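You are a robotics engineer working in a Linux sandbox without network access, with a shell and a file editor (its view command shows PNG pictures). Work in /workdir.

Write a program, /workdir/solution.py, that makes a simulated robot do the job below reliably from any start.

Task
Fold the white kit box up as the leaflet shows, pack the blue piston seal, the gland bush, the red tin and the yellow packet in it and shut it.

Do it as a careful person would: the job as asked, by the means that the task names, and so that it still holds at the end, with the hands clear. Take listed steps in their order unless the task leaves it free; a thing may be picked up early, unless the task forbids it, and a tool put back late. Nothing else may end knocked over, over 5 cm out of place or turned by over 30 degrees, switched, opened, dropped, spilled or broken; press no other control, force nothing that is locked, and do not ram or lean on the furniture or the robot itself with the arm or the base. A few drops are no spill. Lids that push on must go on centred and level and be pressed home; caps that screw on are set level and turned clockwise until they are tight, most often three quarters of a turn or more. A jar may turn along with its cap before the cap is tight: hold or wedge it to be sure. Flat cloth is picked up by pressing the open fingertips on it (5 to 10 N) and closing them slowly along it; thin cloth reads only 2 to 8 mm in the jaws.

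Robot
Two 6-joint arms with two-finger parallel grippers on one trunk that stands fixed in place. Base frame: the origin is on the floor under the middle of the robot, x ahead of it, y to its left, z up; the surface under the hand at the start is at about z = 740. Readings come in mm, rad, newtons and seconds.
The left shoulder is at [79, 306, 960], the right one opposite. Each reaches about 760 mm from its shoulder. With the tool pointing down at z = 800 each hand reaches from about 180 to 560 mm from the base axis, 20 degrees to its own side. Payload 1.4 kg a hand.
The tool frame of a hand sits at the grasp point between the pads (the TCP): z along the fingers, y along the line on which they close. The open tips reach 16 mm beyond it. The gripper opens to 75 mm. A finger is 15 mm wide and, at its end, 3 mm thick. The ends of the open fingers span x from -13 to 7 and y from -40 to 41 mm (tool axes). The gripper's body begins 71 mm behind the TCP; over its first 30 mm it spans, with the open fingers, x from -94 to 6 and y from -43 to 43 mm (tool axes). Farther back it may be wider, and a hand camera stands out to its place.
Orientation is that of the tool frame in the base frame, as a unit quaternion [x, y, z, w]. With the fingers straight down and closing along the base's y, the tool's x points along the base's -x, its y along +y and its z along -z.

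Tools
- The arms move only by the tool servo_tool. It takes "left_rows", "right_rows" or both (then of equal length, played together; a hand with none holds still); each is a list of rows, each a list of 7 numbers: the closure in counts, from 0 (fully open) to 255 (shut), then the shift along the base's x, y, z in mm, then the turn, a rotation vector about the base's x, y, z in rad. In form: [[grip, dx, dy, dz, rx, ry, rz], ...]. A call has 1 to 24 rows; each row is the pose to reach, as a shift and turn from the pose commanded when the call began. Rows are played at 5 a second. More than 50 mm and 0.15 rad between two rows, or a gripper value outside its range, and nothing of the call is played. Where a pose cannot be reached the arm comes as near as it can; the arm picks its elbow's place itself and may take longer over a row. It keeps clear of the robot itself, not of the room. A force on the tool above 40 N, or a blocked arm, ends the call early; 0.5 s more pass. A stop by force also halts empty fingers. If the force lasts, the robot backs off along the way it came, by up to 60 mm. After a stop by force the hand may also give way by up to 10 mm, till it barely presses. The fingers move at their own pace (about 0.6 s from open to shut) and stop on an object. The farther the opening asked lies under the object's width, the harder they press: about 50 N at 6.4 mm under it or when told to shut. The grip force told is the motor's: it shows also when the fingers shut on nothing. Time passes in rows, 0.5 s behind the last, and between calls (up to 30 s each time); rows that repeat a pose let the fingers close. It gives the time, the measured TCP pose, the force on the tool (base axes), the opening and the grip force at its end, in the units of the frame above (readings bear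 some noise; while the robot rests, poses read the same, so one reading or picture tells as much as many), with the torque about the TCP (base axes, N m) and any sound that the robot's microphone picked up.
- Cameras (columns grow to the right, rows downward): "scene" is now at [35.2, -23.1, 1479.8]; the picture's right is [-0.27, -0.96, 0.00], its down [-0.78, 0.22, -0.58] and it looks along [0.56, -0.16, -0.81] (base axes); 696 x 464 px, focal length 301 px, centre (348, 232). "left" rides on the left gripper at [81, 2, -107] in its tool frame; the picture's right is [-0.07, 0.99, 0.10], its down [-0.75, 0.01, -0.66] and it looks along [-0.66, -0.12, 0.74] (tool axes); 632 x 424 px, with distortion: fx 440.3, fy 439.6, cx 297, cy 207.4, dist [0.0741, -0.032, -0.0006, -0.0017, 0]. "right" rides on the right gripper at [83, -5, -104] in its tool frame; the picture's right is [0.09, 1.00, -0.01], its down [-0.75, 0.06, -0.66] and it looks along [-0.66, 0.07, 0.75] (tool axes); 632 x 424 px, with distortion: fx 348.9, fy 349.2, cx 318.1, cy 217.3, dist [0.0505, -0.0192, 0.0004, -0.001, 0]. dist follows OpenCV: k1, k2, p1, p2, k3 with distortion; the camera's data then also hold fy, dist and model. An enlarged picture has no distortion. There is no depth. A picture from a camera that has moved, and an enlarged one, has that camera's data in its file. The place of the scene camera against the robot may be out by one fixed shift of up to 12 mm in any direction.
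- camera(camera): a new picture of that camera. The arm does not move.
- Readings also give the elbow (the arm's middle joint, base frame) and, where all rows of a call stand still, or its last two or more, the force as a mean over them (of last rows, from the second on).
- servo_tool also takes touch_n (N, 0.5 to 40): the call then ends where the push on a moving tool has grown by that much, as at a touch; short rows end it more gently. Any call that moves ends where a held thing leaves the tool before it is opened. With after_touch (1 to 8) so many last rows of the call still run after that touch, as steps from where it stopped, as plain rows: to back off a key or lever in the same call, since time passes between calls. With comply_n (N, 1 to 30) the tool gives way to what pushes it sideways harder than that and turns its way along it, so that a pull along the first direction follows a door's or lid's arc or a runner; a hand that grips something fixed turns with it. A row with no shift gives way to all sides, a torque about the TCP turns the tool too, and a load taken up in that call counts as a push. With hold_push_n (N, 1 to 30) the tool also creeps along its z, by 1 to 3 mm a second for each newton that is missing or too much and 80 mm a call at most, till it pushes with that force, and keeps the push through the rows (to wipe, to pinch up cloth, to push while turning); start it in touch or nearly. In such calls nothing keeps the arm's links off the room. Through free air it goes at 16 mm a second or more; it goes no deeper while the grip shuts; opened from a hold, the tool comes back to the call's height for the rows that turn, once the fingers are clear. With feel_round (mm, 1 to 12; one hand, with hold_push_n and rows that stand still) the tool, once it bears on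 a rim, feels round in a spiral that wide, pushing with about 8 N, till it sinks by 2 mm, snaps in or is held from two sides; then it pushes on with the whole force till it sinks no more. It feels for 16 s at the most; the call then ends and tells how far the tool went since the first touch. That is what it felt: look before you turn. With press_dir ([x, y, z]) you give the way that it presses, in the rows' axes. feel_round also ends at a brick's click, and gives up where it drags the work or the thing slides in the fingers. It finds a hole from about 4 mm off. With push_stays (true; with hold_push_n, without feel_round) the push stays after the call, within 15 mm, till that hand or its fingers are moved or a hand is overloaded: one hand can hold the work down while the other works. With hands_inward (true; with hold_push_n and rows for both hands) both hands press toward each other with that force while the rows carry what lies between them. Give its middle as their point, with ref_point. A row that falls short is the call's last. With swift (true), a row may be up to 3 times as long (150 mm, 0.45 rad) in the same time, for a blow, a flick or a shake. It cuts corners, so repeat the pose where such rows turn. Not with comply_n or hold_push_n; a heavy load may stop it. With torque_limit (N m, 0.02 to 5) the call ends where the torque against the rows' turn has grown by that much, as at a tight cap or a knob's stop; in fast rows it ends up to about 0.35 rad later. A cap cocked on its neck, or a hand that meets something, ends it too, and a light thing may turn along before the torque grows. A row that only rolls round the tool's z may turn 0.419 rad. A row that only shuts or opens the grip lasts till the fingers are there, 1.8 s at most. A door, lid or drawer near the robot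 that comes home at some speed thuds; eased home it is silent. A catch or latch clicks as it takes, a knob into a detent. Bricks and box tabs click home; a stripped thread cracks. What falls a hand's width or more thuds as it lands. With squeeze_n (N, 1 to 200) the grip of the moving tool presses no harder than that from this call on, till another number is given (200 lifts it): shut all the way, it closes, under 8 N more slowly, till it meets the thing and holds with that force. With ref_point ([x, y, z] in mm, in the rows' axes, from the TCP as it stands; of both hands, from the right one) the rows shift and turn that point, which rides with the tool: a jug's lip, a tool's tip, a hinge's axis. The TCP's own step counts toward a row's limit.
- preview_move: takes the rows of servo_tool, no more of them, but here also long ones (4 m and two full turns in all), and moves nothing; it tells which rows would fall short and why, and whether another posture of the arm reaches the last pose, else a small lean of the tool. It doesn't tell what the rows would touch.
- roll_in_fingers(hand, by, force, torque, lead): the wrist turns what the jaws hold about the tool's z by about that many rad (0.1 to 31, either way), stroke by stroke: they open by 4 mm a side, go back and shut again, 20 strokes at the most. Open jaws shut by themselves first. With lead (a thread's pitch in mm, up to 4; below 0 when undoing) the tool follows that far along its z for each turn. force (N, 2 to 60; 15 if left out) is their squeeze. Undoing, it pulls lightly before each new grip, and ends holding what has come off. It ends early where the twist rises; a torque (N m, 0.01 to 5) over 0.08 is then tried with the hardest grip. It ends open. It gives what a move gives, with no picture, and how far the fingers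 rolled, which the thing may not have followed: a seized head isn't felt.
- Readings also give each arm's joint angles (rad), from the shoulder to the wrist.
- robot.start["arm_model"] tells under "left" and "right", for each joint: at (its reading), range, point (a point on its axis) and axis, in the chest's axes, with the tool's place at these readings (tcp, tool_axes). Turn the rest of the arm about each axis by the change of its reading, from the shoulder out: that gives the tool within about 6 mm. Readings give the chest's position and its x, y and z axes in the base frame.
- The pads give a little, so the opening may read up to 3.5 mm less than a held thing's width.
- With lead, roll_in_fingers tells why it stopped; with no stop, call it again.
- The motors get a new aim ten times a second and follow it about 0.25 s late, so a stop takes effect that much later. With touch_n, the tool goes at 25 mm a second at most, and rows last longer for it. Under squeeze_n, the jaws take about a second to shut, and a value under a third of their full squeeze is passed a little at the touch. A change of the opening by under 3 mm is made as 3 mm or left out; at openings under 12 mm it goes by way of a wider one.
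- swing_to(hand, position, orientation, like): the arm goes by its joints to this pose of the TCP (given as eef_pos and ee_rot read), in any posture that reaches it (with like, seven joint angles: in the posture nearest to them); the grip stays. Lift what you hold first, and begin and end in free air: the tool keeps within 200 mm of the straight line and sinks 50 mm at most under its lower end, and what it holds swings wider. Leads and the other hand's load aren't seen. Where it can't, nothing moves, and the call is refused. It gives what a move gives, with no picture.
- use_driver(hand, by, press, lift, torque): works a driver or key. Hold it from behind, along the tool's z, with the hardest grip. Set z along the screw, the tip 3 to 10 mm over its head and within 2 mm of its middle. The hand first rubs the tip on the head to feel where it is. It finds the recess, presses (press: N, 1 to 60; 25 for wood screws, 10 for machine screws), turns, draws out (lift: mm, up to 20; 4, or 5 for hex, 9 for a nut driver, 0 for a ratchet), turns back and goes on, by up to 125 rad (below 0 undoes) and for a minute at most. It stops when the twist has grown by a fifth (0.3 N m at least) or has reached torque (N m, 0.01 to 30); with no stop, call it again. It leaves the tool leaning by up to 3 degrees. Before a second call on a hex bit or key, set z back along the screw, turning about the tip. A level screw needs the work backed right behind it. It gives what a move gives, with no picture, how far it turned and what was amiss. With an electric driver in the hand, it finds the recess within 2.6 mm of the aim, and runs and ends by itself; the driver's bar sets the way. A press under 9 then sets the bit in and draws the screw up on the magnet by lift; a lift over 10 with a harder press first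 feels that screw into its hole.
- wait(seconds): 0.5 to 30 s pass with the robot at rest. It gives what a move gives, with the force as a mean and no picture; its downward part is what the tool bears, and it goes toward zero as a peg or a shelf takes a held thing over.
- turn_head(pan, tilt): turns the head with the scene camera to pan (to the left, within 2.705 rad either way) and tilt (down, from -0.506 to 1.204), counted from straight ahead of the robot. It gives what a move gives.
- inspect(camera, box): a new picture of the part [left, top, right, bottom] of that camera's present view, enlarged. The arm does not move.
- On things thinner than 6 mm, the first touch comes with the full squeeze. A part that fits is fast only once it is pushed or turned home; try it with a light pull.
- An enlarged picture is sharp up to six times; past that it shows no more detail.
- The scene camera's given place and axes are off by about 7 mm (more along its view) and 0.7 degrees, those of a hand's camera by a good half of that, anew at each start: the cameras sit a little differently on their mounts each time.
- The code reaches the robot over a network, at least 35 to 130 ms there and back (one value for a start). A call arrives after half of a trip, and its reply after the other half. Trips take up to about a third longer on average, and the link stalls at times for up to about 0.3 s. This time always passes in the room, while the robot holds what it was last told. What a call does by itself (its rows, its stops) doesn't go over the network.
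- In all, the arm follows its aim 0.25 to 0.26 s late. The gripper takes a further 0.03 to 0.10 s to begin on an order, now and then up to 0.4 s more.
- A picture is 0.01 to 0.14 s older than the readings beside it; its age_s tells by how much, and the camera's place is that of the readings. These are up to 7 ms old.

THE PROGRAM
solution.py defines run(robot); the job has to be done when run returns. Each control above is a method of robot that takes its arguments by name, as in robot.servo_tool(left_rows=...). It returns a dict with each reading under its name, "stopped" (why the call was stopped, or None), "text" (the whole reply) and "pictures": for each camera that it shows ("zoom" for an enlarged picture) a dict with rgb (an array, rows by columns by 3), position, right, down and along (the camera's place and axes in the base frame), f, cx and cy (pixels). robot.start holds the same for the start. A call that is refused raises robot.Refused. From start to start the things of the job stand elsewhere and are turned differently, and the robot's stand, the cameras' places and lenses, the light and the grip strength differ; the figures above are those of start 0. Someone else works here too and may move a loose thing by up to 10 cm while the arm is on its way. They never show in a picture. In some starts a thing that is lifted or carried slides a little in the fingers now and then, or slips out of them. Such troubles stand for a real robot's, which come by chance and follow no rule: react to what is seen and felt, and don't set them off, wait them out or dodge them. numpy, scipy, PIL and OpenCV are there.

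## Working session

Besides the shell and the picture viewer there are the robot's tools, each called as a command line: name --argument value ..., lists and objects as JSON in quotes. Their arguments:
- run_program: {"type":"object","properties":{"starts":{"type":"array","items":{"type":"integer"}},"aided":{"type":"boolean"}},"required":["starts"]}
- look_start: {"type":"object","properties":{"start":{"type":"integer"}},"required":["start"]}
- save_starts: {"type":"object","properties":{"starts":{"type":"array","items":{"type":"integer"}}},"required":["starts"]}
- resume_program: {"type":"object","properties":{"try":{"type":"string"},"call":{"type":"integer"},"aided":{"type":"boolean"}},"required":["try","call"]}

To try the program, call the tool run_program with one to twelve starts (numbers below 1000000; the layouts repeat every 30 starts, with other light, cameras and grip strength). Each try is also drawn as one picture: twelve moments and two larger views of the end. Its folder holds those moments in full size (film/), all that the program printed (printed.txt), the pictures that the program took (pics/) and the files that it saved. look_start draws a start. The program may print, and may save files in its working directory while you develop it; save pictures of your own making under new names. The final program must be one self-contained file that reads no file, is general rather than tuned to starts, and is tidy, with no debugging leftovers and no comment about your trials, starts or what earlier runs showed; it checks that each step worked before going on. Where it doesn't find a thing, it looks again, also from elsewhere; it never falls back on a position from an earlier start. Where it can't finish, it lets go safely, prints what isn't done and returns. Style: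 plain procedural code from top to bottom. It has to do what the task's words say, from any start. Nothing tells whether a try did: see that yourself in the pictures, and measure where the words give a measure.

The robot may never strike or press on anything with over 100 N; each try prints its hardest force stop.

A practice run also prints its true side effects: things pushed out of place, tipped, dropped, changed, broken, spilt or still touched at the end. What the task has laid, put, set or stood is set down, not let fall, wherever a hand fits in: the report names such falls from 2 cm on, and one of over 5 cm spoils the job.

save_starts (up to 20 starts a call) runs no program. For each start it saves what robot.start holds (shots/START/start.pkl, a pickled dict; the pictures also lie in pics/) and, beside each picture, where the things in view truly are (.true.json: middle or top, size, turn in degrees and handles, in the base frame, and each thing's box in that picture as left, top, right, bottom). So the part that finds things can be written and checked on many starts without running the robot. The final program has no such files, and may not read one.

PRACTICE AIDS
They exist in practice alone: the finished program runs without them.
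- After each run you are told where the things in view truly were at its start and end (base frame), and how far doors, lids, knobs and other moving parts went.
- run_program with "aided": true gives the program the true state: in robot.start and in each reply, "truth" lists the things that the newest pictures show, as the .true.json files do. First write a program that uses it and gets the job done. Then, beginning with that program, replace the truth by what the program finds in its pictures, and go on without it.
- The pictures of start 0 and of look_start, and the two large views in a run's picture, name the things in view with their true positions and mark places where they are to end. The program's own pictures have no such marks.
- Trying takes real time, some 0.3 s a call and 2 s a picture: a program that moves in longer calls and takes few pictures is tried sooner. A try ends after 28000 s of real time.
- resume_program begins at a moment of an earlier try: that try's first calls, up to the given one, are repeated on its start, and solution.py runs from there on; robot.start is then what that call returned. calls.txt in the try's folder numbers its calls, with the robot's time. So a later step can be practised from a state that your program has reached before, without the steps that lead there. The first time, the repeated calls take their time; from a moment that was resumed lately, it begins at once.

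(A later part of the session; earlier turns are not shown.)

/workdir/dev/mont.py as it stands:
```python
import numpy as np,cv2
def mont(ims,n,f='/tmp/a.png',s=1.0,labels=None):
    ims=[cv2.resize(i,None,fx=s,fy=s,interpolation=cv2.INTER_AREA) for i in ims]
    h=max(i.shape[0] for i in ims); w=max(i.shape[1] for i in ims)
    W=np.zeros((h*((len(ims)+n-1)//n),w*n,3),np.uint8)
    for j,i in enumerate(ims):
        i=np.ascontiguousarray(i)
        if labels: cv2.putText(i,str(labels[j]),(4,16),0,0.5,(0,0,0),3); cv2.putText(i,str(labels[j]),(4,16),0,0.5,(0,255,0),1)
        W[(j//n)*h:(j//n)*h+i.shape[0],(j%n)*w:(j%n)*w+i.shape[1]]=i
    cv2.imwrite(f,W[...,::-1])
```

```bash
cd /workdir; ls; ls runs 2>/dev/null | tail -15; ls tries 2>/dev/null | tail -15; wc -l solution.py; cat dev/pm.py
```

```text
__pycache__
dev
pics
runs
shots
solution.py
start0
105_start109
106_start101
107_start65
108_start112
108_start113
108_start114
108_start115
108_start116
108_start117
108_start118
108_start119
108_start120
108_start121
108_start122
108_start123
1939 solution.py
"""pm.py run_start cols scale name... : montage of a run's pictures (f:NN for film)"""
import sys,glob,cv2
sys.path.insert(0,'/workdir/dev')
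from mont import mont
d='/workdir/runs/'+sys.argv[1]
fs=[glob.glob(d+'/film/'+n[2:]+'*')[0] if n[:2]=='f:' else glob.glob(d+'/pics/'+n+'*.png')[0] for n in sys.argv[4:]]
mont([cv2.resize(cv2.imread(f)[...,::-1],(632,424),interpolation=cv2.INTER_AREA) for f in fs],int(sys.argv[2]),s=float(sys.argv[3]),labels=sys.argv[4:])
```

```bash
cd /workdir; cat dev/parts/p4.py
```

```text
# ---------------------------------------------------------------- seeing the table and the parts

# How each part looks, and how that varies: its hue, its colour's strength, how much darker it is
# in the middle, its width and how much of its bounding box it fills.
PARTS = {
    "yellow packet": ([48, .75, .21, 49, .93], [6, .3, .1, 5, .04]),
    "blue piston seal": ([-146, .7, .25, 47, .81], [8, .25, .35, 5, .025]),
    "red tin": ([5, 1.05, .09, 45, .81], [7, .3, .07, 5, .025]),
    "gland bush": ([28, .65, .62, 42, .8], [6, .25, .25, 4, .025]),
}


def disc(radius):
    return cv2.getStructuringElement(cv2.MORPH_ELLIPSE, (2 * int(radius) + 1,) * 2)


def morph(mask, operation, radius):
    return cv2.morphologyEx(mask.astype(np.uint8), operation, disc(radius)) > 0


def cells(xy):
    """The indices of places in the plan."""
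    k = np.clip(np.round((np.asarray(xy)[..., :2] - PLAN[0, 0]) / GRID), 0, np.array(PLAN.shape[:2]) - 1).astype(int)
    return k[..., 0], k[..., 1]


def covered(outlines):
    mask = np.zeros(PLAN.shape[:2], np.uint8)
    for outline in outlines:
        cv2.fillPoly(mask, [np.stack(cells(outline)[::-1], -1).astype(np.int32)], 1)
    return mask > 0


def outlines(x):
    return [apply(F, np.pad(panel[3], ((0, 0), (0, 1)))) for F, panel in zip(panel_frames(x), PANELS.values())]


def depth(mask):
    """How far each cell of the plan lies inside the mask; below zero outside it."""
    return GRID * (distance_transform_edt(mask) - distance_transform_edt(~mask))


def map_table(view):
    """Find the bare table top: the smooth patch of one colour round the blank."""
    rgb, shows = plan_view(view, PLAN, 0)
    light = np.log(cv2.GaussianBlur(rgb, (0, 0), 1) + 25)
    blank = covered(outlines(S.x))
    beside = shows & (abs(depth(blank) + 40) < 20)
    change = light - np.median(light[beside], 0)
    slope = np.hypot(*np.gradient(light, axis=(0, 1))).max(2)
    bare = morph((slope < .008 + 2 * np.median(slope[beside])) & (abs(change).max(2) < .7), cv2.MORPH_OPEN, 4)
    labels = label(bare)[0]
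    top = blank.copy()
    for k in np.unique(labels[bare & beside]):
        tint = np.median(change[(labels == k) & beside], 0)
        if np.ptp(tint) + abs(tint).max() / 3 < (.2 if np.mean(labels[beside] == k) > .08 else .09):
            top |= labels == k
    hull = covered([cv2.convexHull(PLAN[top].astype(np.float32))[:, 0]])
    S.top = depth(binary_fill_holes(morph(top, cv2.MORPH_CLOSE, 14)) | hull & ~shows) + 8


def see_parts(view, middle=(440, 0), half=(330, 600)):
    """The loose parts that a view shows near a place: name: (x, y, heading of the long side)."""
    step = 1.25 if view["side"] else 2
    xy = np.stack(np.meshgrid(*[np.arange(m - h, m + h, step) for m, h in zip(middle, half)], indexing="ij"), -1)
    rgb, shows = plan_view(view, xy, 9)
    light = np.log(cv2.GaussianBlur(rgb, (0, 0), 1) + 12)
    r, g, b = np.moveaxis(light, 2, 0)
    bare = shows & (S.top[cells(xy)] > 15) & (depth(covered(outlines(S.x)))[cells(xy)] < -20)
    if bare.sum() < 300:
        bare = shows & (r - b >= np.median((r - b)[shows])) if shows.any() else ~shows
    table, square = np.median(light[bare], 0), np.ones((int(76 / step),) * 2)
    ground = (np.ptp(light - table, axis=2) < .25) & (r > table[0] - .7) | (b > table[2] + .1)
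    warm = np.max([k * (w - np.maximum(cv2.morphologyEx(w, cv2.MORPH_OPEN, square), table[0] - level))
                   for k, w, level in [(1.5, r - g, table[1]), (1, r - b, table[2])]], 0)
    eye, places, doubts = camera_pose(view, S.x)[0], [], []
    for colour in (warm, np.minimum(b - r, table[0] - r + .1)):
        seeds = cv2.GaussianBlur(np.clip(colour, 0, .6), (0, 0), 14 / step)
        for seed in np.argwhere((seeds > .06) & (seeds == cv2.dilate(seeds, disc(20 / step)))):
            away = norm(xy - xy[tuple(seed)], axis=2)
            strength = np.percentile(colour[away < 26], 80)
            mask = (colour > .42 * strength) & (away < 52)
            labels = label(morph(mask, cv2.MORPH_OPEN, 1))[0]
            mask = np.isin(labels, labels[away < 20]) & (labels > 0)
            if mask.sum() * step ** 2 < 350 or ground[abs(away - 52) < 6].mean() < .3:
                continue
            hull = cv2.convexHull(xy[mask].astype(np.float32))
            centre, size, turn = cv2.minAreaRect(hull)
            if any(norm(place[:2] - centre) < 25 for place in places):
                continue
            sides = size - abs((centre - eye[:2]) @ spin(turn)[:2, :2]) * 14 / (eye[2] - S.x[TABLE])
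            R, G, B = rgb[mask].mean(0)
            radius = norm(xy - centre, axis=2)
            looks = np.array([deg(np.arctan2(1.73 * (G - B), 2 * R - G - B)), strength,
                              np.percentile(r[radius < 20], 85) - np.percentile(r[radius < 9], 35),
                              min(size), cv2.contourArea(hull) / np.prod(size)])
            places.append(np.array([*centre, turn + 90 * sides.argmax()]))
            odd = np.clip(-S.top[cells(centre)] / 40, 0, 1.5) + 1 - shows[mask].mean()
            doubts.append([norm((looks - usual) / spread) + odd for usual, spread in PARTS.values()])
    doubts = np.vstack([*doubts, np.full((4, 4), 4.5)])
    return {list(PARTS)[k]: places[i] for i, k in zip(*linear_sum_assignment(doubts)) if i < len(places)}


def find_parts(names):
    """Look for parts on the table: from the head, then with the hands out of the way, then from the hands."""
    missing = set(names)
    lookouts = [(60, 220, 0), (15, 240, -105), (-15, 240, -105), (-30, 300, -20), (15, 230, 110), (30, 280, 30)]
    for k, lookout in enumerate([None, None, *lookouts, None]):
        if lookout:
            bearing, reach, heading = lookout
            for s in HAND:
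                travel(s, above(*shoulder(s), 230) + spin(-s * bearing)[:, 0] * reach, upright(-s * heading, -10), 75)
        elif k:
            clear_view(-1, 1)
        for s in HAND if lookout else [0]:
            for name, place in see_parts(take(s)).items():
                if name in missing and all(norm(place[:2] - S.parts[n][:2]) > 30 for n in set(names) - missing):
                    S.parts[name] = place
                    missing.remove(name)
        if not missing:
            return
    raise Stuck(f"the {' and the '.join(missing)} cannot be found")


# ---------------------------------------------------------------- moving the parts

CORNERS = np.array([(x, k * y, z) for k in (-1, 1)  # of the gripper's body and its camera, from the fingertips
                    for x, y, z in [(-94, 60, -80), (6, 60, -80), (115, 22, -121), (115, 22, -166), (7, 42, 0)]], float)


def shoulder(s):
    return S.model[s]["point"][0][:2]


def trunk_room(s, tip, R):
    """By how much a hand clears the robot's trunk and its shoulder."""
    P = tip + CORNERS @ R.T
    return min(norm(np.maximum(P * [1, -s, 1] - [145, 465, 870], 0), axis=1).min(),
               norm(P[:, :2] - shoulder(s), axis=1).min() - 90) - 28


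def posture(s, tip, R):
    """Joint angles for a pose with the tool downward, and by how many degrees they miss its axes."""
    bearing = bearing_of(tip[:2] - 200 * R[:2, 2] - shoulder(s))
    roll = wrap(bearing - bearing_of(-R[:, 0]))
    return true_inverse(s, tip, R, rad([s * bearing, 25, 100, 55, 90, s * np.clip(roll, -110, 110)]))


def travel(s, tip, R, opening=None, speed=45):
    """Swing a hand round its shoulder to a pose, keeping its height."""
    path, start, (goal, lean) = [], aim(s)[0], posture(s, tip, R)
    if lean > 30:
        raise Stuck(f"the {HAND[s]} hand cannot reach {tip.round()}")
    for u, q in zip(np.linspace(0, 1, 5)[1:], np.linspace(S.arm[s]["q"], goal, 5)[1:]):
        p, Q, _ = true_pose(s, q)
        p[2] = start[2] + (tip[2] - start[2]) * u
        while trunk_room(s, p, Q) < 0 and u < 1:
            p[0] += 10
        path.append((p, Q, opening))
    go(s, *path, speed=speed)


def settle(s, goal=None):
    """Make up for what friction has left between the fingertips and their goal, and give the new aim."""
    tip, R = aim(s)
    goal = tip if goal is None else goal
    for _ in range(2):
        if norm(goal - tip_now(s)) > 2.5:
            tip = tip + np.clip(.8 * (goal - tip_now(s)), -6, 6)
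            go(s, (tip, R))
    return tip


def approach(s, name, place, leans=(15, 0, 28, -15, -27, 40, -36, -45), across=None, limit=np.inf):
    """The tool axes with which a part is best taken or put at a place, across a given heading if any."""
    tip, options = above(*place[:2], 5), []
    others = np.array([p[:2] for k, p in S.parts.items() if k != name]).reshape(-1, 2)
    free = np.minimum(S.top, -depth(covered(outlines(S.x)))) if angle("back") else S.top
    bearing = bearing_of(place[:2] - shoulder(s))
    for rank, lean in enumerate(leans):
        for turn in range(0, 360, 15):
            heading = turn + (bearing if across is None else across)
            R = upright(heading, lean)
            cost = 15 * rank + abs(wrap(heading - bearing)) / 4
            if across is not None:
                cost += {0: 0, 15: 50, 30: 150, 90: 120}.get(min(turn % 180, -turn % 180), np.inf)
            foremost = tip + (CORNERS[::5] - 190 * Z * (lean < 0)) @ R.T
            cost += np.clip(15 - free[cells(foremost)], 0, 60).sum() * (cs(heading) > -.2)
            for finger in (tip - 42 * R[:, 1], tip + 42 * R[:, 1]):
                cost += 4 * np.maximum(45 - norm(others - finger[:2], axis=1), 0).sum()
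            options.append((cost, R))
    for cost, R in sorted(options, key=lambda option: option[0]):
        if cost < limit and all(trunk_room(s, p, R) > 0 and posture(s, p, R)[1] < 2 for p in (tip, tip + 35 * Z)):
            return R


def long_side(name):
    return S.parts[name][2] if name == "yellow packet" else None


def look_closely(s, name):
    """Hover near a part till the hand's camera shows it where it was expected; a finger may hide it at first."""
    sidesteps = [0, 35, -35]
    for _ in range(6):
        place = S.parts[name]
        way = place[:2] - shoulder(s)
        short = max(0, norm(way) - 440)
        spot = np.maximum(shoulder(s) + np.clip(norm(way), 160, 440) * unit(way), [205, -np.inf])
        R = approach(s, name, spot, (0, -15, -27, -36), None if short else long_side(name))
        if R is None or not sidesteps:
            break
        R = upright(bearing_of(way)) if short else R
        tip = above(*spot + sidesteps[0] * R[:2, 1], 70 + .2 * short)
        while trunk_room(s, tip, R) < 0:
            tip[0] += 5
        go(s, *rise(s, 70))
        travel(s, tip + R[:, 0] * min(trunk_room(s, tip, R), 30), R, 75)
        S.parts[name] = see_parts(take(s), place[:2], (140, 140)).get(name, place)
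        if S.parts[name] is place:
            sidesteps.pop(0)
        elif norm(S.parts[name][:2] - place[:2]) < 20 and not sidesteps[0]:
            return
        else:
            sidesteps = [0, 35, -35]
    raise Stuck(f"the {name} is not where it was seen")


def check_grip(s, name):
    if not 24 < gap(s) < 68:
        raise Stuck(f"the {name} is not in the jaws")


def pick(s, name, R):
    """Set the open fingertips on the table round a part, raise them a little and grip it gently."""
    goal = above(*S.parts[name][:2] - 2 * R[:2, 0], 0)
    travel(s, goal + 55 * Z, R, 75)
    go(s, (goal + 30 * Z, R), speed=12)
    tip = settle(s) - 30 * Z
    go(s, *[(tip + z * Z, R) for z in (12, 7, 3, 0)], (tip, R, 75, -6 * Z), speed=10, ramp=2)
    goal[2] = tip_now(s)[2] + 7
    go(s, (goal + 2 * Z, R), ramp=6)
    tip = settle(s, goal)
    go(s, *[(tip + z * Z, R, 0) for z in (0, 0, 0, 0, 0, 0, 0, 1, 2, 3)], squeeze_n=9)
    check_grip(s, name)
    S.held[s] = name


def put(s, name, tip, R, height, shove=0):
    """Carry a part at a height to its place, lower it, shove it along by so much, set it down and let go."""
    go(s, *rise(s, height), speed=20)
    travel(s, above(*tip[:2], height), R, speed=30)
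    check_grip(s, name)
    go(s, (np.r_[settle(s)[:2], tip[2] + 24], R), speed=15)
    down = settle(s, tip + 24 * Z) - 22 * Z
    check_grip(s, name)
    go(s, (down, R), (down + shove, R), speed=8)
    down = settle(s, tip + shove + 2 * Z) - 2 * Z
    go(s, *[(down, R, 0, -2.5 * Z)] * 2)
    check_grip(s, name)
    go(s, *[(down, R, min(75, gap(s) + 14))] * 3, squeeze_n=200)
    del S.held[s]
    go(s, *rise(s, 75), speed=20)
    S.parts[name] = np.array([*tip[:2], bearing_of(R[:, 0])])


def hand_for(name):
    return -1 if S.parts[name][1] > 0 else 1


def draw_near(s, name):
    """Hook the shut fingers over a part that the jaws cannot reach, and draw it toward the shoulder."""
    way = np.r_[S.parts[name][:2] - shoulder(s), 0]
    far, way = min(norm(way) + 38, 728), unit(way)
    tip, R = above(*shoulder(s), 11) + far * way, upright(bearing_of(way), 55) @ spin(s * 57)
    travel(s, tip - 40 * way + 45 * Z, R, 0)
    go(s, (tip + 18 * Z, R), speed=10)
    tip = settle(s)
    go(s, *[(tip - back * way + up * Z, R) for back, up in [(0, -18), (60, -18), (45, 20)]], speed=8)
    S.parts[name][:2] -= 45 * way[:2]


def sweep_out(s, name):
    """Work the shut fingers in behind a part that lies too near the trunk to be gripped, and sweep it out."""
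    y, R = S.parts[name][1], axes([-sn(38), 0, -cs(38)], [0, s, 0])
    travel(s, above(200, y - s * 52, 55), R, 0)
    go(s, *[(above(x, y + s * past, z), R) for x, past, z in [
        (172, -52, 30), (172, -52, 7), (172, 0, 7), (230, 20, 7), (220, 20, 50)]], speed=10)
    S.parts[name][:2] += 50, s * 20


def spot_aside(s, name, needed, lean):
    """A bare spot for a part: within easy reach, well inside the table and outside the room that the box needs."""
    way = PLAN - shoulder(s)
    wrist = PLAN + (100 + 290 * max(0, -sn(lean))) * unit(way)
    lack = [2 * (50 - S.top), (80 - S.top) / 2, depth(needed) + 45, abs(norm(way, axis=2) - 335) - 85,
            270 - PLAN[..., 0], (10 - S.top[cells(wrist)]) / 8, 120 + s * PLAN[..., 1]]
    lack += [95 - norm(PLAN - p[:2], axis=2) for k, p in S.parts.items() if k != name]
    detour = norm(PLAN - S.parts[name][:2], axis=2) + norm(PLAN - [360, -s * 330], axis=2)
    return PLAN.reshape(-1, 2)[(20 * np.maximum(lack, 0).sum(0) + detour).argmin()]


def set_aside(name, needed):
    """Move a part to a bare spot, first drawing it out to where the jaws can take it."""
    s = hand_for(name)
    for _ in range(5):
        look_closely(s, name)
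        R = approach(s, name, S.parts[name], across=long_side(name))
        if R is not None:
            lean = deg(np.arcsin(-R[2, 0]))
            spot = spot_aside(s, name, needed, lean)
            Q = approach(s, name, spot, [lean])
            if Q is None:
                break
            pick(s, name, R)
            put(s, name, above(*spot, 8), Q, 42)
            return
        (draw_near if S.parts[name][0] > 280 else sweep_out)(s, name)
    raise Stuck(f"the {name} is out of reach")


# ---------------------------------------------------------------- bringing the blank in front of the robot


def placed(pose, points):
    """Points of the box frame on the table, with the box at a pose (x, y, yaw)."""
    return np.array(points, float)[..., :2] @ spin(pose[2])[:2, :2].T + pose[:2]


def choose_place():
    """The pose nearest to the middle between the arms at which the blank lies clear on the table."""
    def cost(pose):
        lid, front = (S.top[cells(placed(pose, points))].min()
                      for points in (EDGES[EDGES[:, 2] > 0, 1:3], [(-48, -180), (48, -170)]))
        return (((pose - [430, 0, -96]) / [12, 22, 3]) ** 2).sum() + 2 * max(0, 22 - lid) + max(0, 12 - front)

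    poses = np.stack(np.meshgrid([420, 430, 440, 452], np.arange(-130, 70, 10), np.arange(-102, -83, 3)), -1)
    return min(poses.reshape(-1, 3).astype(float), key=cost)


def choose_lid_place():
    """The pose of the tray for the work on its lid, with nothing standing where the wrists will be."""
    def cost(y):
        room = S.top[cells([(565, y - 265), (565, y + 265)])]
        return ((y - S.place[1] / 2) / 22) ** 2 + np.maximum(45 - room, 0).sum() / 2

    return np.array([352, min(range(-100, 101, 10), key=cost), -90.])


def swung(pose, pivot, turn):
    """The poses of the blank as it turns about a point of its middle line."""
    return np.array([np.r_[placed(np.r_[placed(pose, (0, pivot)), yaw], (0, -pivot)), yaw]
                     for yaw in pose[2] + np.linspace(0, turn, 7)])


def route(goal):
    """The strokes that bring the blank to the goal: its poses in each, and the point of its edge that is pushed."""
    pose, turn, strokes = S.x[:3], wrap(goal[2] - S.x[2]), []
    shifts = np.stack(np.meshgrid(*[np.arange(-240, 241, 20)] * 2, [0]), -1).reshape(-1, 1, 3)
    count = int(abs(turn) / 48) + (abs(turn) > 4)
    for _ in range(count):
        options = []
        for x, y, pivot in [(129, -90, 176), (118, 210, -60)]:
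            edge, poses = (x * np.sign(turn * y), y), swung(pose, pivot, turn / count)
            border = np.vstack([placed(p, EDGES[::9, 1:3]) for p in poses[::2]]) + shifts[..., :2]
            tips = np.array([placed(p, (1.15 * edge[0], y)) for p in poses]) + shifts[..., :2]
            stretch = np.min([abs(norm(tips - shoulder(s), axis=2) - 400).max(1) for s in HAND], 0)
            lack = [(8 - S.top[cells(border)].min(1)) / 2, 30 - S.top[cells(tips)].min(1), stretch - 150,
                    255 - tips[..., 0].min(1)]
            cost = 24 * np.maximum(lack, 0).sum(0) + (150 * shifts.any(2) + norm(shifts, axis=2)
                                                      + norm((poses[-1] + shifts - goal)[..., :2], axis=2))[:, 0]
            options.append((cost.min(), poses + shifts[cost.argmin()], edge))
        _, poses, edge = min(options, key=lambda option: option[0])
        strokes += [(np.linspace(pose, poses[0], 7), None)] * bool(norm(poses[0] - pose) > 1) + [(poses, edge)]
        pose = poses[-1]
    return strokes + [(np.linspace(pose, [*goal[:2], pose[2]], 7), None)] * bool(norm(pose[:2] - goal[:2]) > 12)


def slide(poses, edge):
    """Make a stroke with shut fingertips: along the table against the blank's edge, or pressed on its floor."""
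    if edge:
        outs = [26, *np.linspace(4, -6 - .3 * np.ptp(poses[:, 2]), 7)]
        spots = [placed(pose, (edge[0] + np.sign(edge[0]) * out, edge[1]))
                 for pose, out in zip(poses[[0, *range(7)]], outs)]
    else:
        spots = [placed(poses[0] + u * (poses[-1] - poses[0]), (0, 25)) for u in np.linspace(0, 1.02, 7)]
    tips, force, path = np.array([above(*spot, 1 if edge else 4) for spot in spots]), 3.5 if edge else 12, []
    s = min(HAND, key=lambda k: abs(norm(spots - shoulder(k), axis=1) - 400).max())
    for tip, way in zip(tips, unit(np.gradient(tips, axis=0))):
        reach = tip[:2] - shoulder(s)
        lean = np.interp(norm(reach), [240, 400, 470, 660], [-27, 0, 0, 40])
        while trunk_room(s, tip, upright(bearing_of(reach), lean)) < 0 and lean > -36:
            lean -= 3
        path.append((tip, upright(bearing_of(reach), lean), 0, force * (.55 * way - Z)))
    (first, R), (last, Q) = path[0][:2], path[-1][:2]
    stand_back(-s)
    go(s, *rise(s, 70))
    travel(s, first + 60 * Z, R, 0)
    go(s, (first + 12 * Z, R), (first, R), (first, R, 0, -force * Z), *path, path[-1], (last, Q, 0, -force * Z),
       (last, Q), (last - 6 * way + 20 * Z, Q), speed=11)
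    S.x[:3] = poses[-1]
    stand_back(s)


def work_room(pose, front=-190):
    return covered([placed(pose, mirrored([(150, front), (178, front + 70), (178, 230), (90, 300)]))])


def advance_blank(strokes):
    """Clear the way for these strokes and the room for folding, then make the first stroke."""
    swept = [placed(pose, panel[3]) for poses, _ in strokes for pose in poses for panel in PANELS.values()]
    finger_room = np.array([[1, .8], [1.3, .8], [1.3, 1.2], [1, 1.2]])
    swept += [placed(poses[0], edge * finger_room) for poses, edge in strokes if edge]
    needed = work_room(S.place) | work_room(S.lid_place, -90) | covered(swept)
    for name in sorted(PARTS, key=lambda name: -abs(S.parts[name][1])):
        if depth(needed)[cells(S.parts[name])] > -30:
            stand_back(-hand_for(name))
            set_aside(name, needed)
    if strokes:
        slide(*strokes[0])
        see_blank()
```

```bash
cd /workdir; cat dev/parts/p7.py dev/parts/p8.py dev/parts/p9.py
```

```text
# ---------------------------------------------------------------- packing and shutting

SPOTS = {"blue piston seal": (35, 36), "gland bush": (-34, 38), "red tin": (36, -24), "yellow packet": (-37, -19)}
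TRAY = np.stack(np.meshgrid(np.arange(-76, 77, 1.5), np.arange(-58, 64, 1.5)), -1)


def see_packed():
    """Which points of TRAY are covered by something coloured."""
    rgb, shows = plan_view(take(0, np.vstack(outlines(S.x)[:3])), placed(S.x[:3], TRAY), 18)
    light = np.log(cv2.GaussianBlur(rgb, (0, 0), 1) + 12)
    warmth = light[..., 0] - light[..., 2]
    return binary_fill_holes(morph(shows & (abs(warmth - np.median(warmth)) > .4), cv2.MORPH_OPEN, 1))


def free_spot(name, taken):
    """The part's corner of the tray or, if something has come to lie there, the freest place near a corner."""
    spots = [np.add(spot, (x, y)) for spot in SPOTS.values() for x in (-6, 0, 6) for y in (-6, 0, 6)]
    return min(spots, key=lambda spot: (norm(TRAY[taken] - spot, axis=1) < 26).sum() + norm(spot - SPOTS[name]))


def carry_in(name, spot):
    """Take a part from the table and set it down in the tray."""
    s, (x, y) = hand_for(name), spot
    lean = 15 * (y > 0)
    stand_back(-s)
    look_closely(s, name)
    if approach(s, name, S.parts[name], [lean], long_side(name), 100) is None:
        set_aside(name, work_room(S.x))
        look_closely(s, name)
    R = approach(s, name, S.parts[name], [lean], long_side(name))
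    if R is None:
        raise Stuck(f"the {name} is out of reach")
    pick(s, name, R)
    go(s, *rise(s, 42), speed=20)
    travel(s, at(s * 185, -10, 48), upright(S.x[2] + 90, lean), speed=30)
    check_grip(s, name)
    look()
    put(s, name, at(x, y, 11), upright(S.x[2] + 90, lean), 70, along(0, 7 * (y < 0), 0))
    go(s, (at(s * 185, -10, 80), aim(s)[1]))


def at_corner(s, back, lid, y, lean, opening, push=(0, 0), shift=(0, 0)):
    """A waypoint with open jaws round the corner of lid and flap, one fingertip on the lid at y."""
    R = spin(S.x[2]) @ rot(rad([lean, 0, 0])) @ axes([-s * sn(36), 0, -cs(36)], [s, 0, 0])
    tip = apply(lid_frame(back, lid), [s * 20, y, 0]) + [0, *shift] - opening / 2 * np.array([0, cs(lean), sn(lean)])
    return at(*tip), R, opening, along(0, *push)


def swing_lid_over(s):
    """Bring the lid over the tray while the other hand holds that down by a corner."""
    back, lid, R = angle("back"), angle("lid"), tool([s * sn(40), 0, -cs(40)], [s, -.45, 0])
    if back + lid > 130:
        go(s, *rise(s, 150), *[at_corner(s, back, lid, 236, 0, 65, shift=(0, z)) for z in (50, 0)], speed=20)
        return
    go(-s, *rise(-s, 120), (at(-s * 150, -70, 120), R, 0), *[(at(-s * 70, -70, z), R) for z in (90, 58, 47)],
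       (at(-s * 70, -70, 47), R, 0, -14 * Z), speed=25)
    go(s, *rise(s, 190), at_corner(s, back, lid, 258, 15, 65, shift=(15, 60)),
       at_corner(s, back, lid, 258, 10, 65, shift=(15, -20)), speed=25)
    for step in [(55, 0, 258, 5, 65, (-.5, 0), (0, -20)), (75, 0, 258, 0, 65, (-.7, 0), (0, -20)),
                 (90, 3, 236, 0, 65, (-1, 0)), (90, 20, 236, 0, 65, (-1.5, -1.5)), (90, 40, 236, 0, 65, (-.5, -1.5)),
                 (90, 62, 236, 0, 65, (0, -1.3))]:
        if step[0] + step[1] > back + lid:
            go(s, at_corner(s, *step), speed=12)
    go(-s, aim(-s), (at(-s * 90, -70, 70), R), (at(-s * 170, -50, 110), R), speed=20, ramp=5)


def shut_lid(s):
    """Bend the flap under against the other hand, lower it behind the front wall and press the lid home."""
    def against_stop(lid, y, lean, opening, push):
        """Gives how much nearer to each other the hands have come than they were aimed."""
        move({s: [at_corner(s, 90, lid, y, lean, opening, push)], -s: [(stop, R, 0, along(0, -push[0], 0))]}, speed=6)
        return (tip_now(s) - aim(s)[0] - tip_now(-s) + stop) @ along(0, 1, 0)

    swing_lid_over(s)
    stop, R = at(s * 18, 83, 37), tool([s * sn(42), -.08, -cs(42)], [-s, 0, 0])
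    go(-s, *rise(-s, 110), (at(-s * 160, 115, 110), R, 0), (at(-s * 40, 115, 70), R), (at(s * 20, 110, 37), R),
       (stop, R), speed=25)
    for more in range(3):
        against_stop(62, 232, 0, 48, (0, -1.3))
        against_stop(64, 220, 1, 48, (3, -2))
        force = 7 + 1.5 * more
        for lid, lean in [(67, 3), (71, 6), (75, 10), (81, 16)]:
            nearer = against_stop(lid, 208, lean, 48, (force, -3))
            if nearer > 32:
                raise Stuck("the flap gives way")
            force += (10 + 3 * more - nearer) / 4
        if tip_now(s)[2] < aim(s)[0][2] + 7:
            break
    else:
        raise Stuck("the flap does not go in")
    against_stop(81, 212, 12, 48, (0, -2.5))
    against_stop(83, 212, 0, 65, (0, -4))
    for force in (8, 16):
        move({s: [at_corner(s, 90, 90, 212, -3, 65, (0, -force))] * 2, -s: [(stop, R, 0, along(0, -force / 3, 0))]},
             speed=6)
    go(-s, (at(s * 20, 110, 37), R), (at(-s * 160, 115, 150), R))
    go(s, *rise(s, 130))


# ---------------------------------------------------------------- the steps of the leaflet


def let_go():
    """Stop pushing with both hands at once, set down what is held, open the jaws, draw them back and lift them."""
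    for s in HAND:
        try:
            pushing = {k: [aim(k)] for k in HAND if S.arm[k]["push"].any()}
            if pushing:
                move(pushing, ramp=6)
            tip, R = aim(s)
            if S.held.pop(s, None) and gap(s) > 20:
                tip = above(*tip[:2], 8)
                go(s, (tip, R), speed=12)
            go(s, *[(tip, R, min(75, gap(s) + 14))] * 3, (tip - 40 * R[:, 2], R), speed=15, ramp=6, squeeze_n=200)
            go(s, *rise(s, 90), speed=15)
            command_afresh(s)
        except (Stuck, S.robot.Refused) as trouble:
            print("while letting go:", trouble)


def attempt(action, *arguments):
    """Do an action and tell whether it ran to its end; if not, let go, so that it can be tried again."""
    try:
        action(*arguments)
        return True
    except (Stuck, S.robot.Refused) as trouble:
        print(f"{action.__name__}: {trouble}")
        let_go()
        return False


def make_room():
    """Set aside what is in the way and slide the blank to where both hands can work on it."""
    for _ in range(20):
        strokes = route(S.place)
        if not attempt(advance_blank, strokes):
            clear_view(-1, 1)
            see_blank()
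            find_parts(PARTS)
        elif not strokes:
            return
    raise Stuck("the blank does not slide to its place")


def look_at_front(s, *changed):
    """Look at the front panels from the side; with no folds given, they may stand in any way."""
    go(s, *rise(s, 80), (at(s * 135, -115, 80), tool(-Z, [s, -.2, 0]), 75))
    if not changed:
        folds = likely_front([take(0, np.array([at(*p) for p in product((-120, 120), (-180, 90), (0, 80))])), take(s)])
        changed = [(name, fold - d, fold + d) for name, fold, d in zip(FRONT, folds, (8, 14, 14))]
    look(*changed, hands=[s])


def put_side_up(s):
    side = "side", s
    for inward in (10, 12, 8, 14) * 3:
        if angle(side) < 11:
            attempt(lift_side, s, inward)
            look((side, -2, 60), hands=[s])
        else:
            attempt(fold_side, s)
            look((side, 10, 130), (("front ear", s), -70, 30), (("back ear", s), -70, 30), hands=[s])
        if angle(side) > 74:
            return
    raise Stuck(f"the {HAND[s]} side does not stay up")


def turn_ears_in(s):
    ears = ("front ear", s), ("back ear", s)
    for _ in range(4):
        attempt(fold_ears, s)
        look((("side", s), 55, 115), *[(ear, 0, 150) for ear in ears], hands=[s])
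        if min(map(angle, ears)) > 74:
            return
    raise Stuck(f"the {HAND[s]} ears do not stay in")


def put_front_up(s):
    """Break the front wall's lower and upper crease, in the order in which they give, and raise it."""
    for inward in (11, 12, 13, 12, 14, 15) * 3:
        if angle("top") + angle("inner") > 14:
            attempt(raise_front, s)
            look_at_front(s, ("front", 0, 80), ("top", 0, 55))
        else:
            attempt(crease_top, s) if angle("front") > 33 else attempt(lift_front, s, inward)
            look_at_front(s, ("front", -2, 55), ("top", -2, 55))
        if angle("top") + angle("inner") > 14 and angle("front") > 28:
            return
    raise Stuck("the front wall does not stay up")


def lock_front(s):
    """Roll the front wall up and latch it: both tabs have to click, and the wall has to stand by itself."""
    before = S.clicks
    for tries in range(6):
        if angle("front") < 28 and sum(map(angle, FRONT)) < 70:
            put_front_up(s)
        if attempt(roll_front, s, tries > 0) and (aim(s)[0] - tip_now(s)) @ along(0, 1, 0) < 8:
            attempt(latch_front, s)
        if S.clicks < before + 2:
            look_at_front(s)
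        if S.clicks >= before + 2 or tries > 1 and angle("front") > 80 and sum(map(angle, FRONT)) > 255:
            S.x[[FOLD[name] for name in FRONT]] = 89.5, 83, 97
            S.x[[FOLD[name, k] for name in ("side", "front ear") for k in HAND]] = 89.5
            go(s, *rise(s, 80), (at(s * 110, -70, 80), aim(s)[1]), speed=20)
            look(("front", 20, 95), hands=HAND)
            if angle("front") > 80:
                return
            before = S.clicks
            look_at_front(s)
    raise Stuck("the front wall's tabs do not click home")


def put_lid_up(s):
    for _ in range(4):
        if attempt(take_lid, s) if angle("back") > 20 else attempt(tip_box, -s) and attempt(raise_lid, s):
            attempt(twist_wings, s)
        look(("back", 0, 70), (("wing", -1), 0, 100), (("wing", 1), 0, 100), hands=HAND)
        if min(angle(("wing", k)) for k in HAND) > 25:
            return
    raise Stuck("the lid does not come up")


def bend_flap(s):
    for _ in range(4):
        attempt(twist_flap, s)
        look(("back", 10, 60), ("flap", 0, 120), hands=[s])
        if angle("flap") > 50:
            return
    raise Stuck("the lid's flap does not stay bent")


def stand_wing_up(s):
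    for _ in range(5):
        park(s)
        if attempt(lay_lid, -s) and look(("back", angle("back") - 15, angle("back") + 10)):
            done = attempt(fold_wing, s)
            if look((("wing", s), 30, 115), hands=[s]) and done:
                attempt(let_lid_up, -s)
        if angle(("wing", s)) > 80:
            return
    raise Stuck(f"the lid's {HAND[s]} wing does not stay up")


def fold_box():
    for s in (-1, 1):
        put_side_up(s)
    for s in (1, -1):
        turn_ears_in(s)
    put_front_up(-1)
    lock_front(-1)
    put_lid_up(1)
    bend_flap(1)
    for s in (-1, 1):
        stand_wing_up(s)
    park(-1)
    set_tray_down(1)
    S.x[ROCK] = 0
    park(1)
    look(("back", 10, 60), hands=HAND)


def pack(name):
    taken = see_packed()
    for _ in range(6):
        if not attempt(carry_in, name, free_spot(name, taken)):
            clear_view(-1, 1)
            look()
        if see_packed().sum() > taken.sum() + 250:
            return
        find_parts([name])
    raise Stuck(f"the {name} cannot be brought into the box")


def shut_box(s):
    look(("back", 15, 60), hands=HAND)
    for _ in range(3):
        seen = False
        if attempt(shut_lid, s):
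            S.x[FOLD["flap"]] = 86
            move({k: rise(k, 130) + [(at(k * 150, -20, z), tool(-Z, [k, -1, 0]), 75) for z in (130, 50)] for k in HAND})
            seen = fit_box([("back", 60, 100), ("lid", 30, 105)], HAND, [0], 24, 12, 4)
        if not seen:
            look(("back", 25, 95), ("lid", 0, 100), ("flap", 10, 90), hands=HAND)
        if angle("back") + angle("lid") > 178:
            return
    raise Stuck("the lid does not stay shut")

# ---------------------------------------------------------------- the job


def begin(robot):
    S.robot, S.reply, S.clicks = robot, robot.start, 0
    S.model = {s: arm_model(robot.start, s) for s in HAND}
    S.x, S.cov = np.zeros(len(SPREAD)), np.diag(SPREAD ** 2)
    S.x[2], S.x[TABLE] = -90, 740
    S.arm, S.mount, S.parts, S.held, S.unsure = {}, {}, {}, {}, set()
    for s in HAND:
        p, R = read_pose(s)
        picture = robot.start["pictures"][HAND[s]]
        S.arm[s] = dict(q=read_joints(s), lag=np.zeros(6), gap=75, push=0 * Z, command=(p, R))
        S.mount[s] = (picture["position"] - p) @ R, R.T @ picture_axes(picture)


def run(robot):
    begin(robot)
    left_to_do = ["fold the box", *[f"pack the {name}" for name in SPOTS], "shut the box"]
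    try:
        survey()
        make_room()
        calibrate()
        fold_box()
        left_to_do.pop(0)
        for name in SPOTS:
            pack(name)
            left_to_do.pop(0)
        shut_box(-1)
        print("The box is folded, packed and shut.")
    except (Stuck, robot.Refused) as trouble:
        print(f"Gave up because {trouble}. Not done: {', '.join(left_to_do)}.")
        let_go()
    attempt(clear_view, -1, 1)
```

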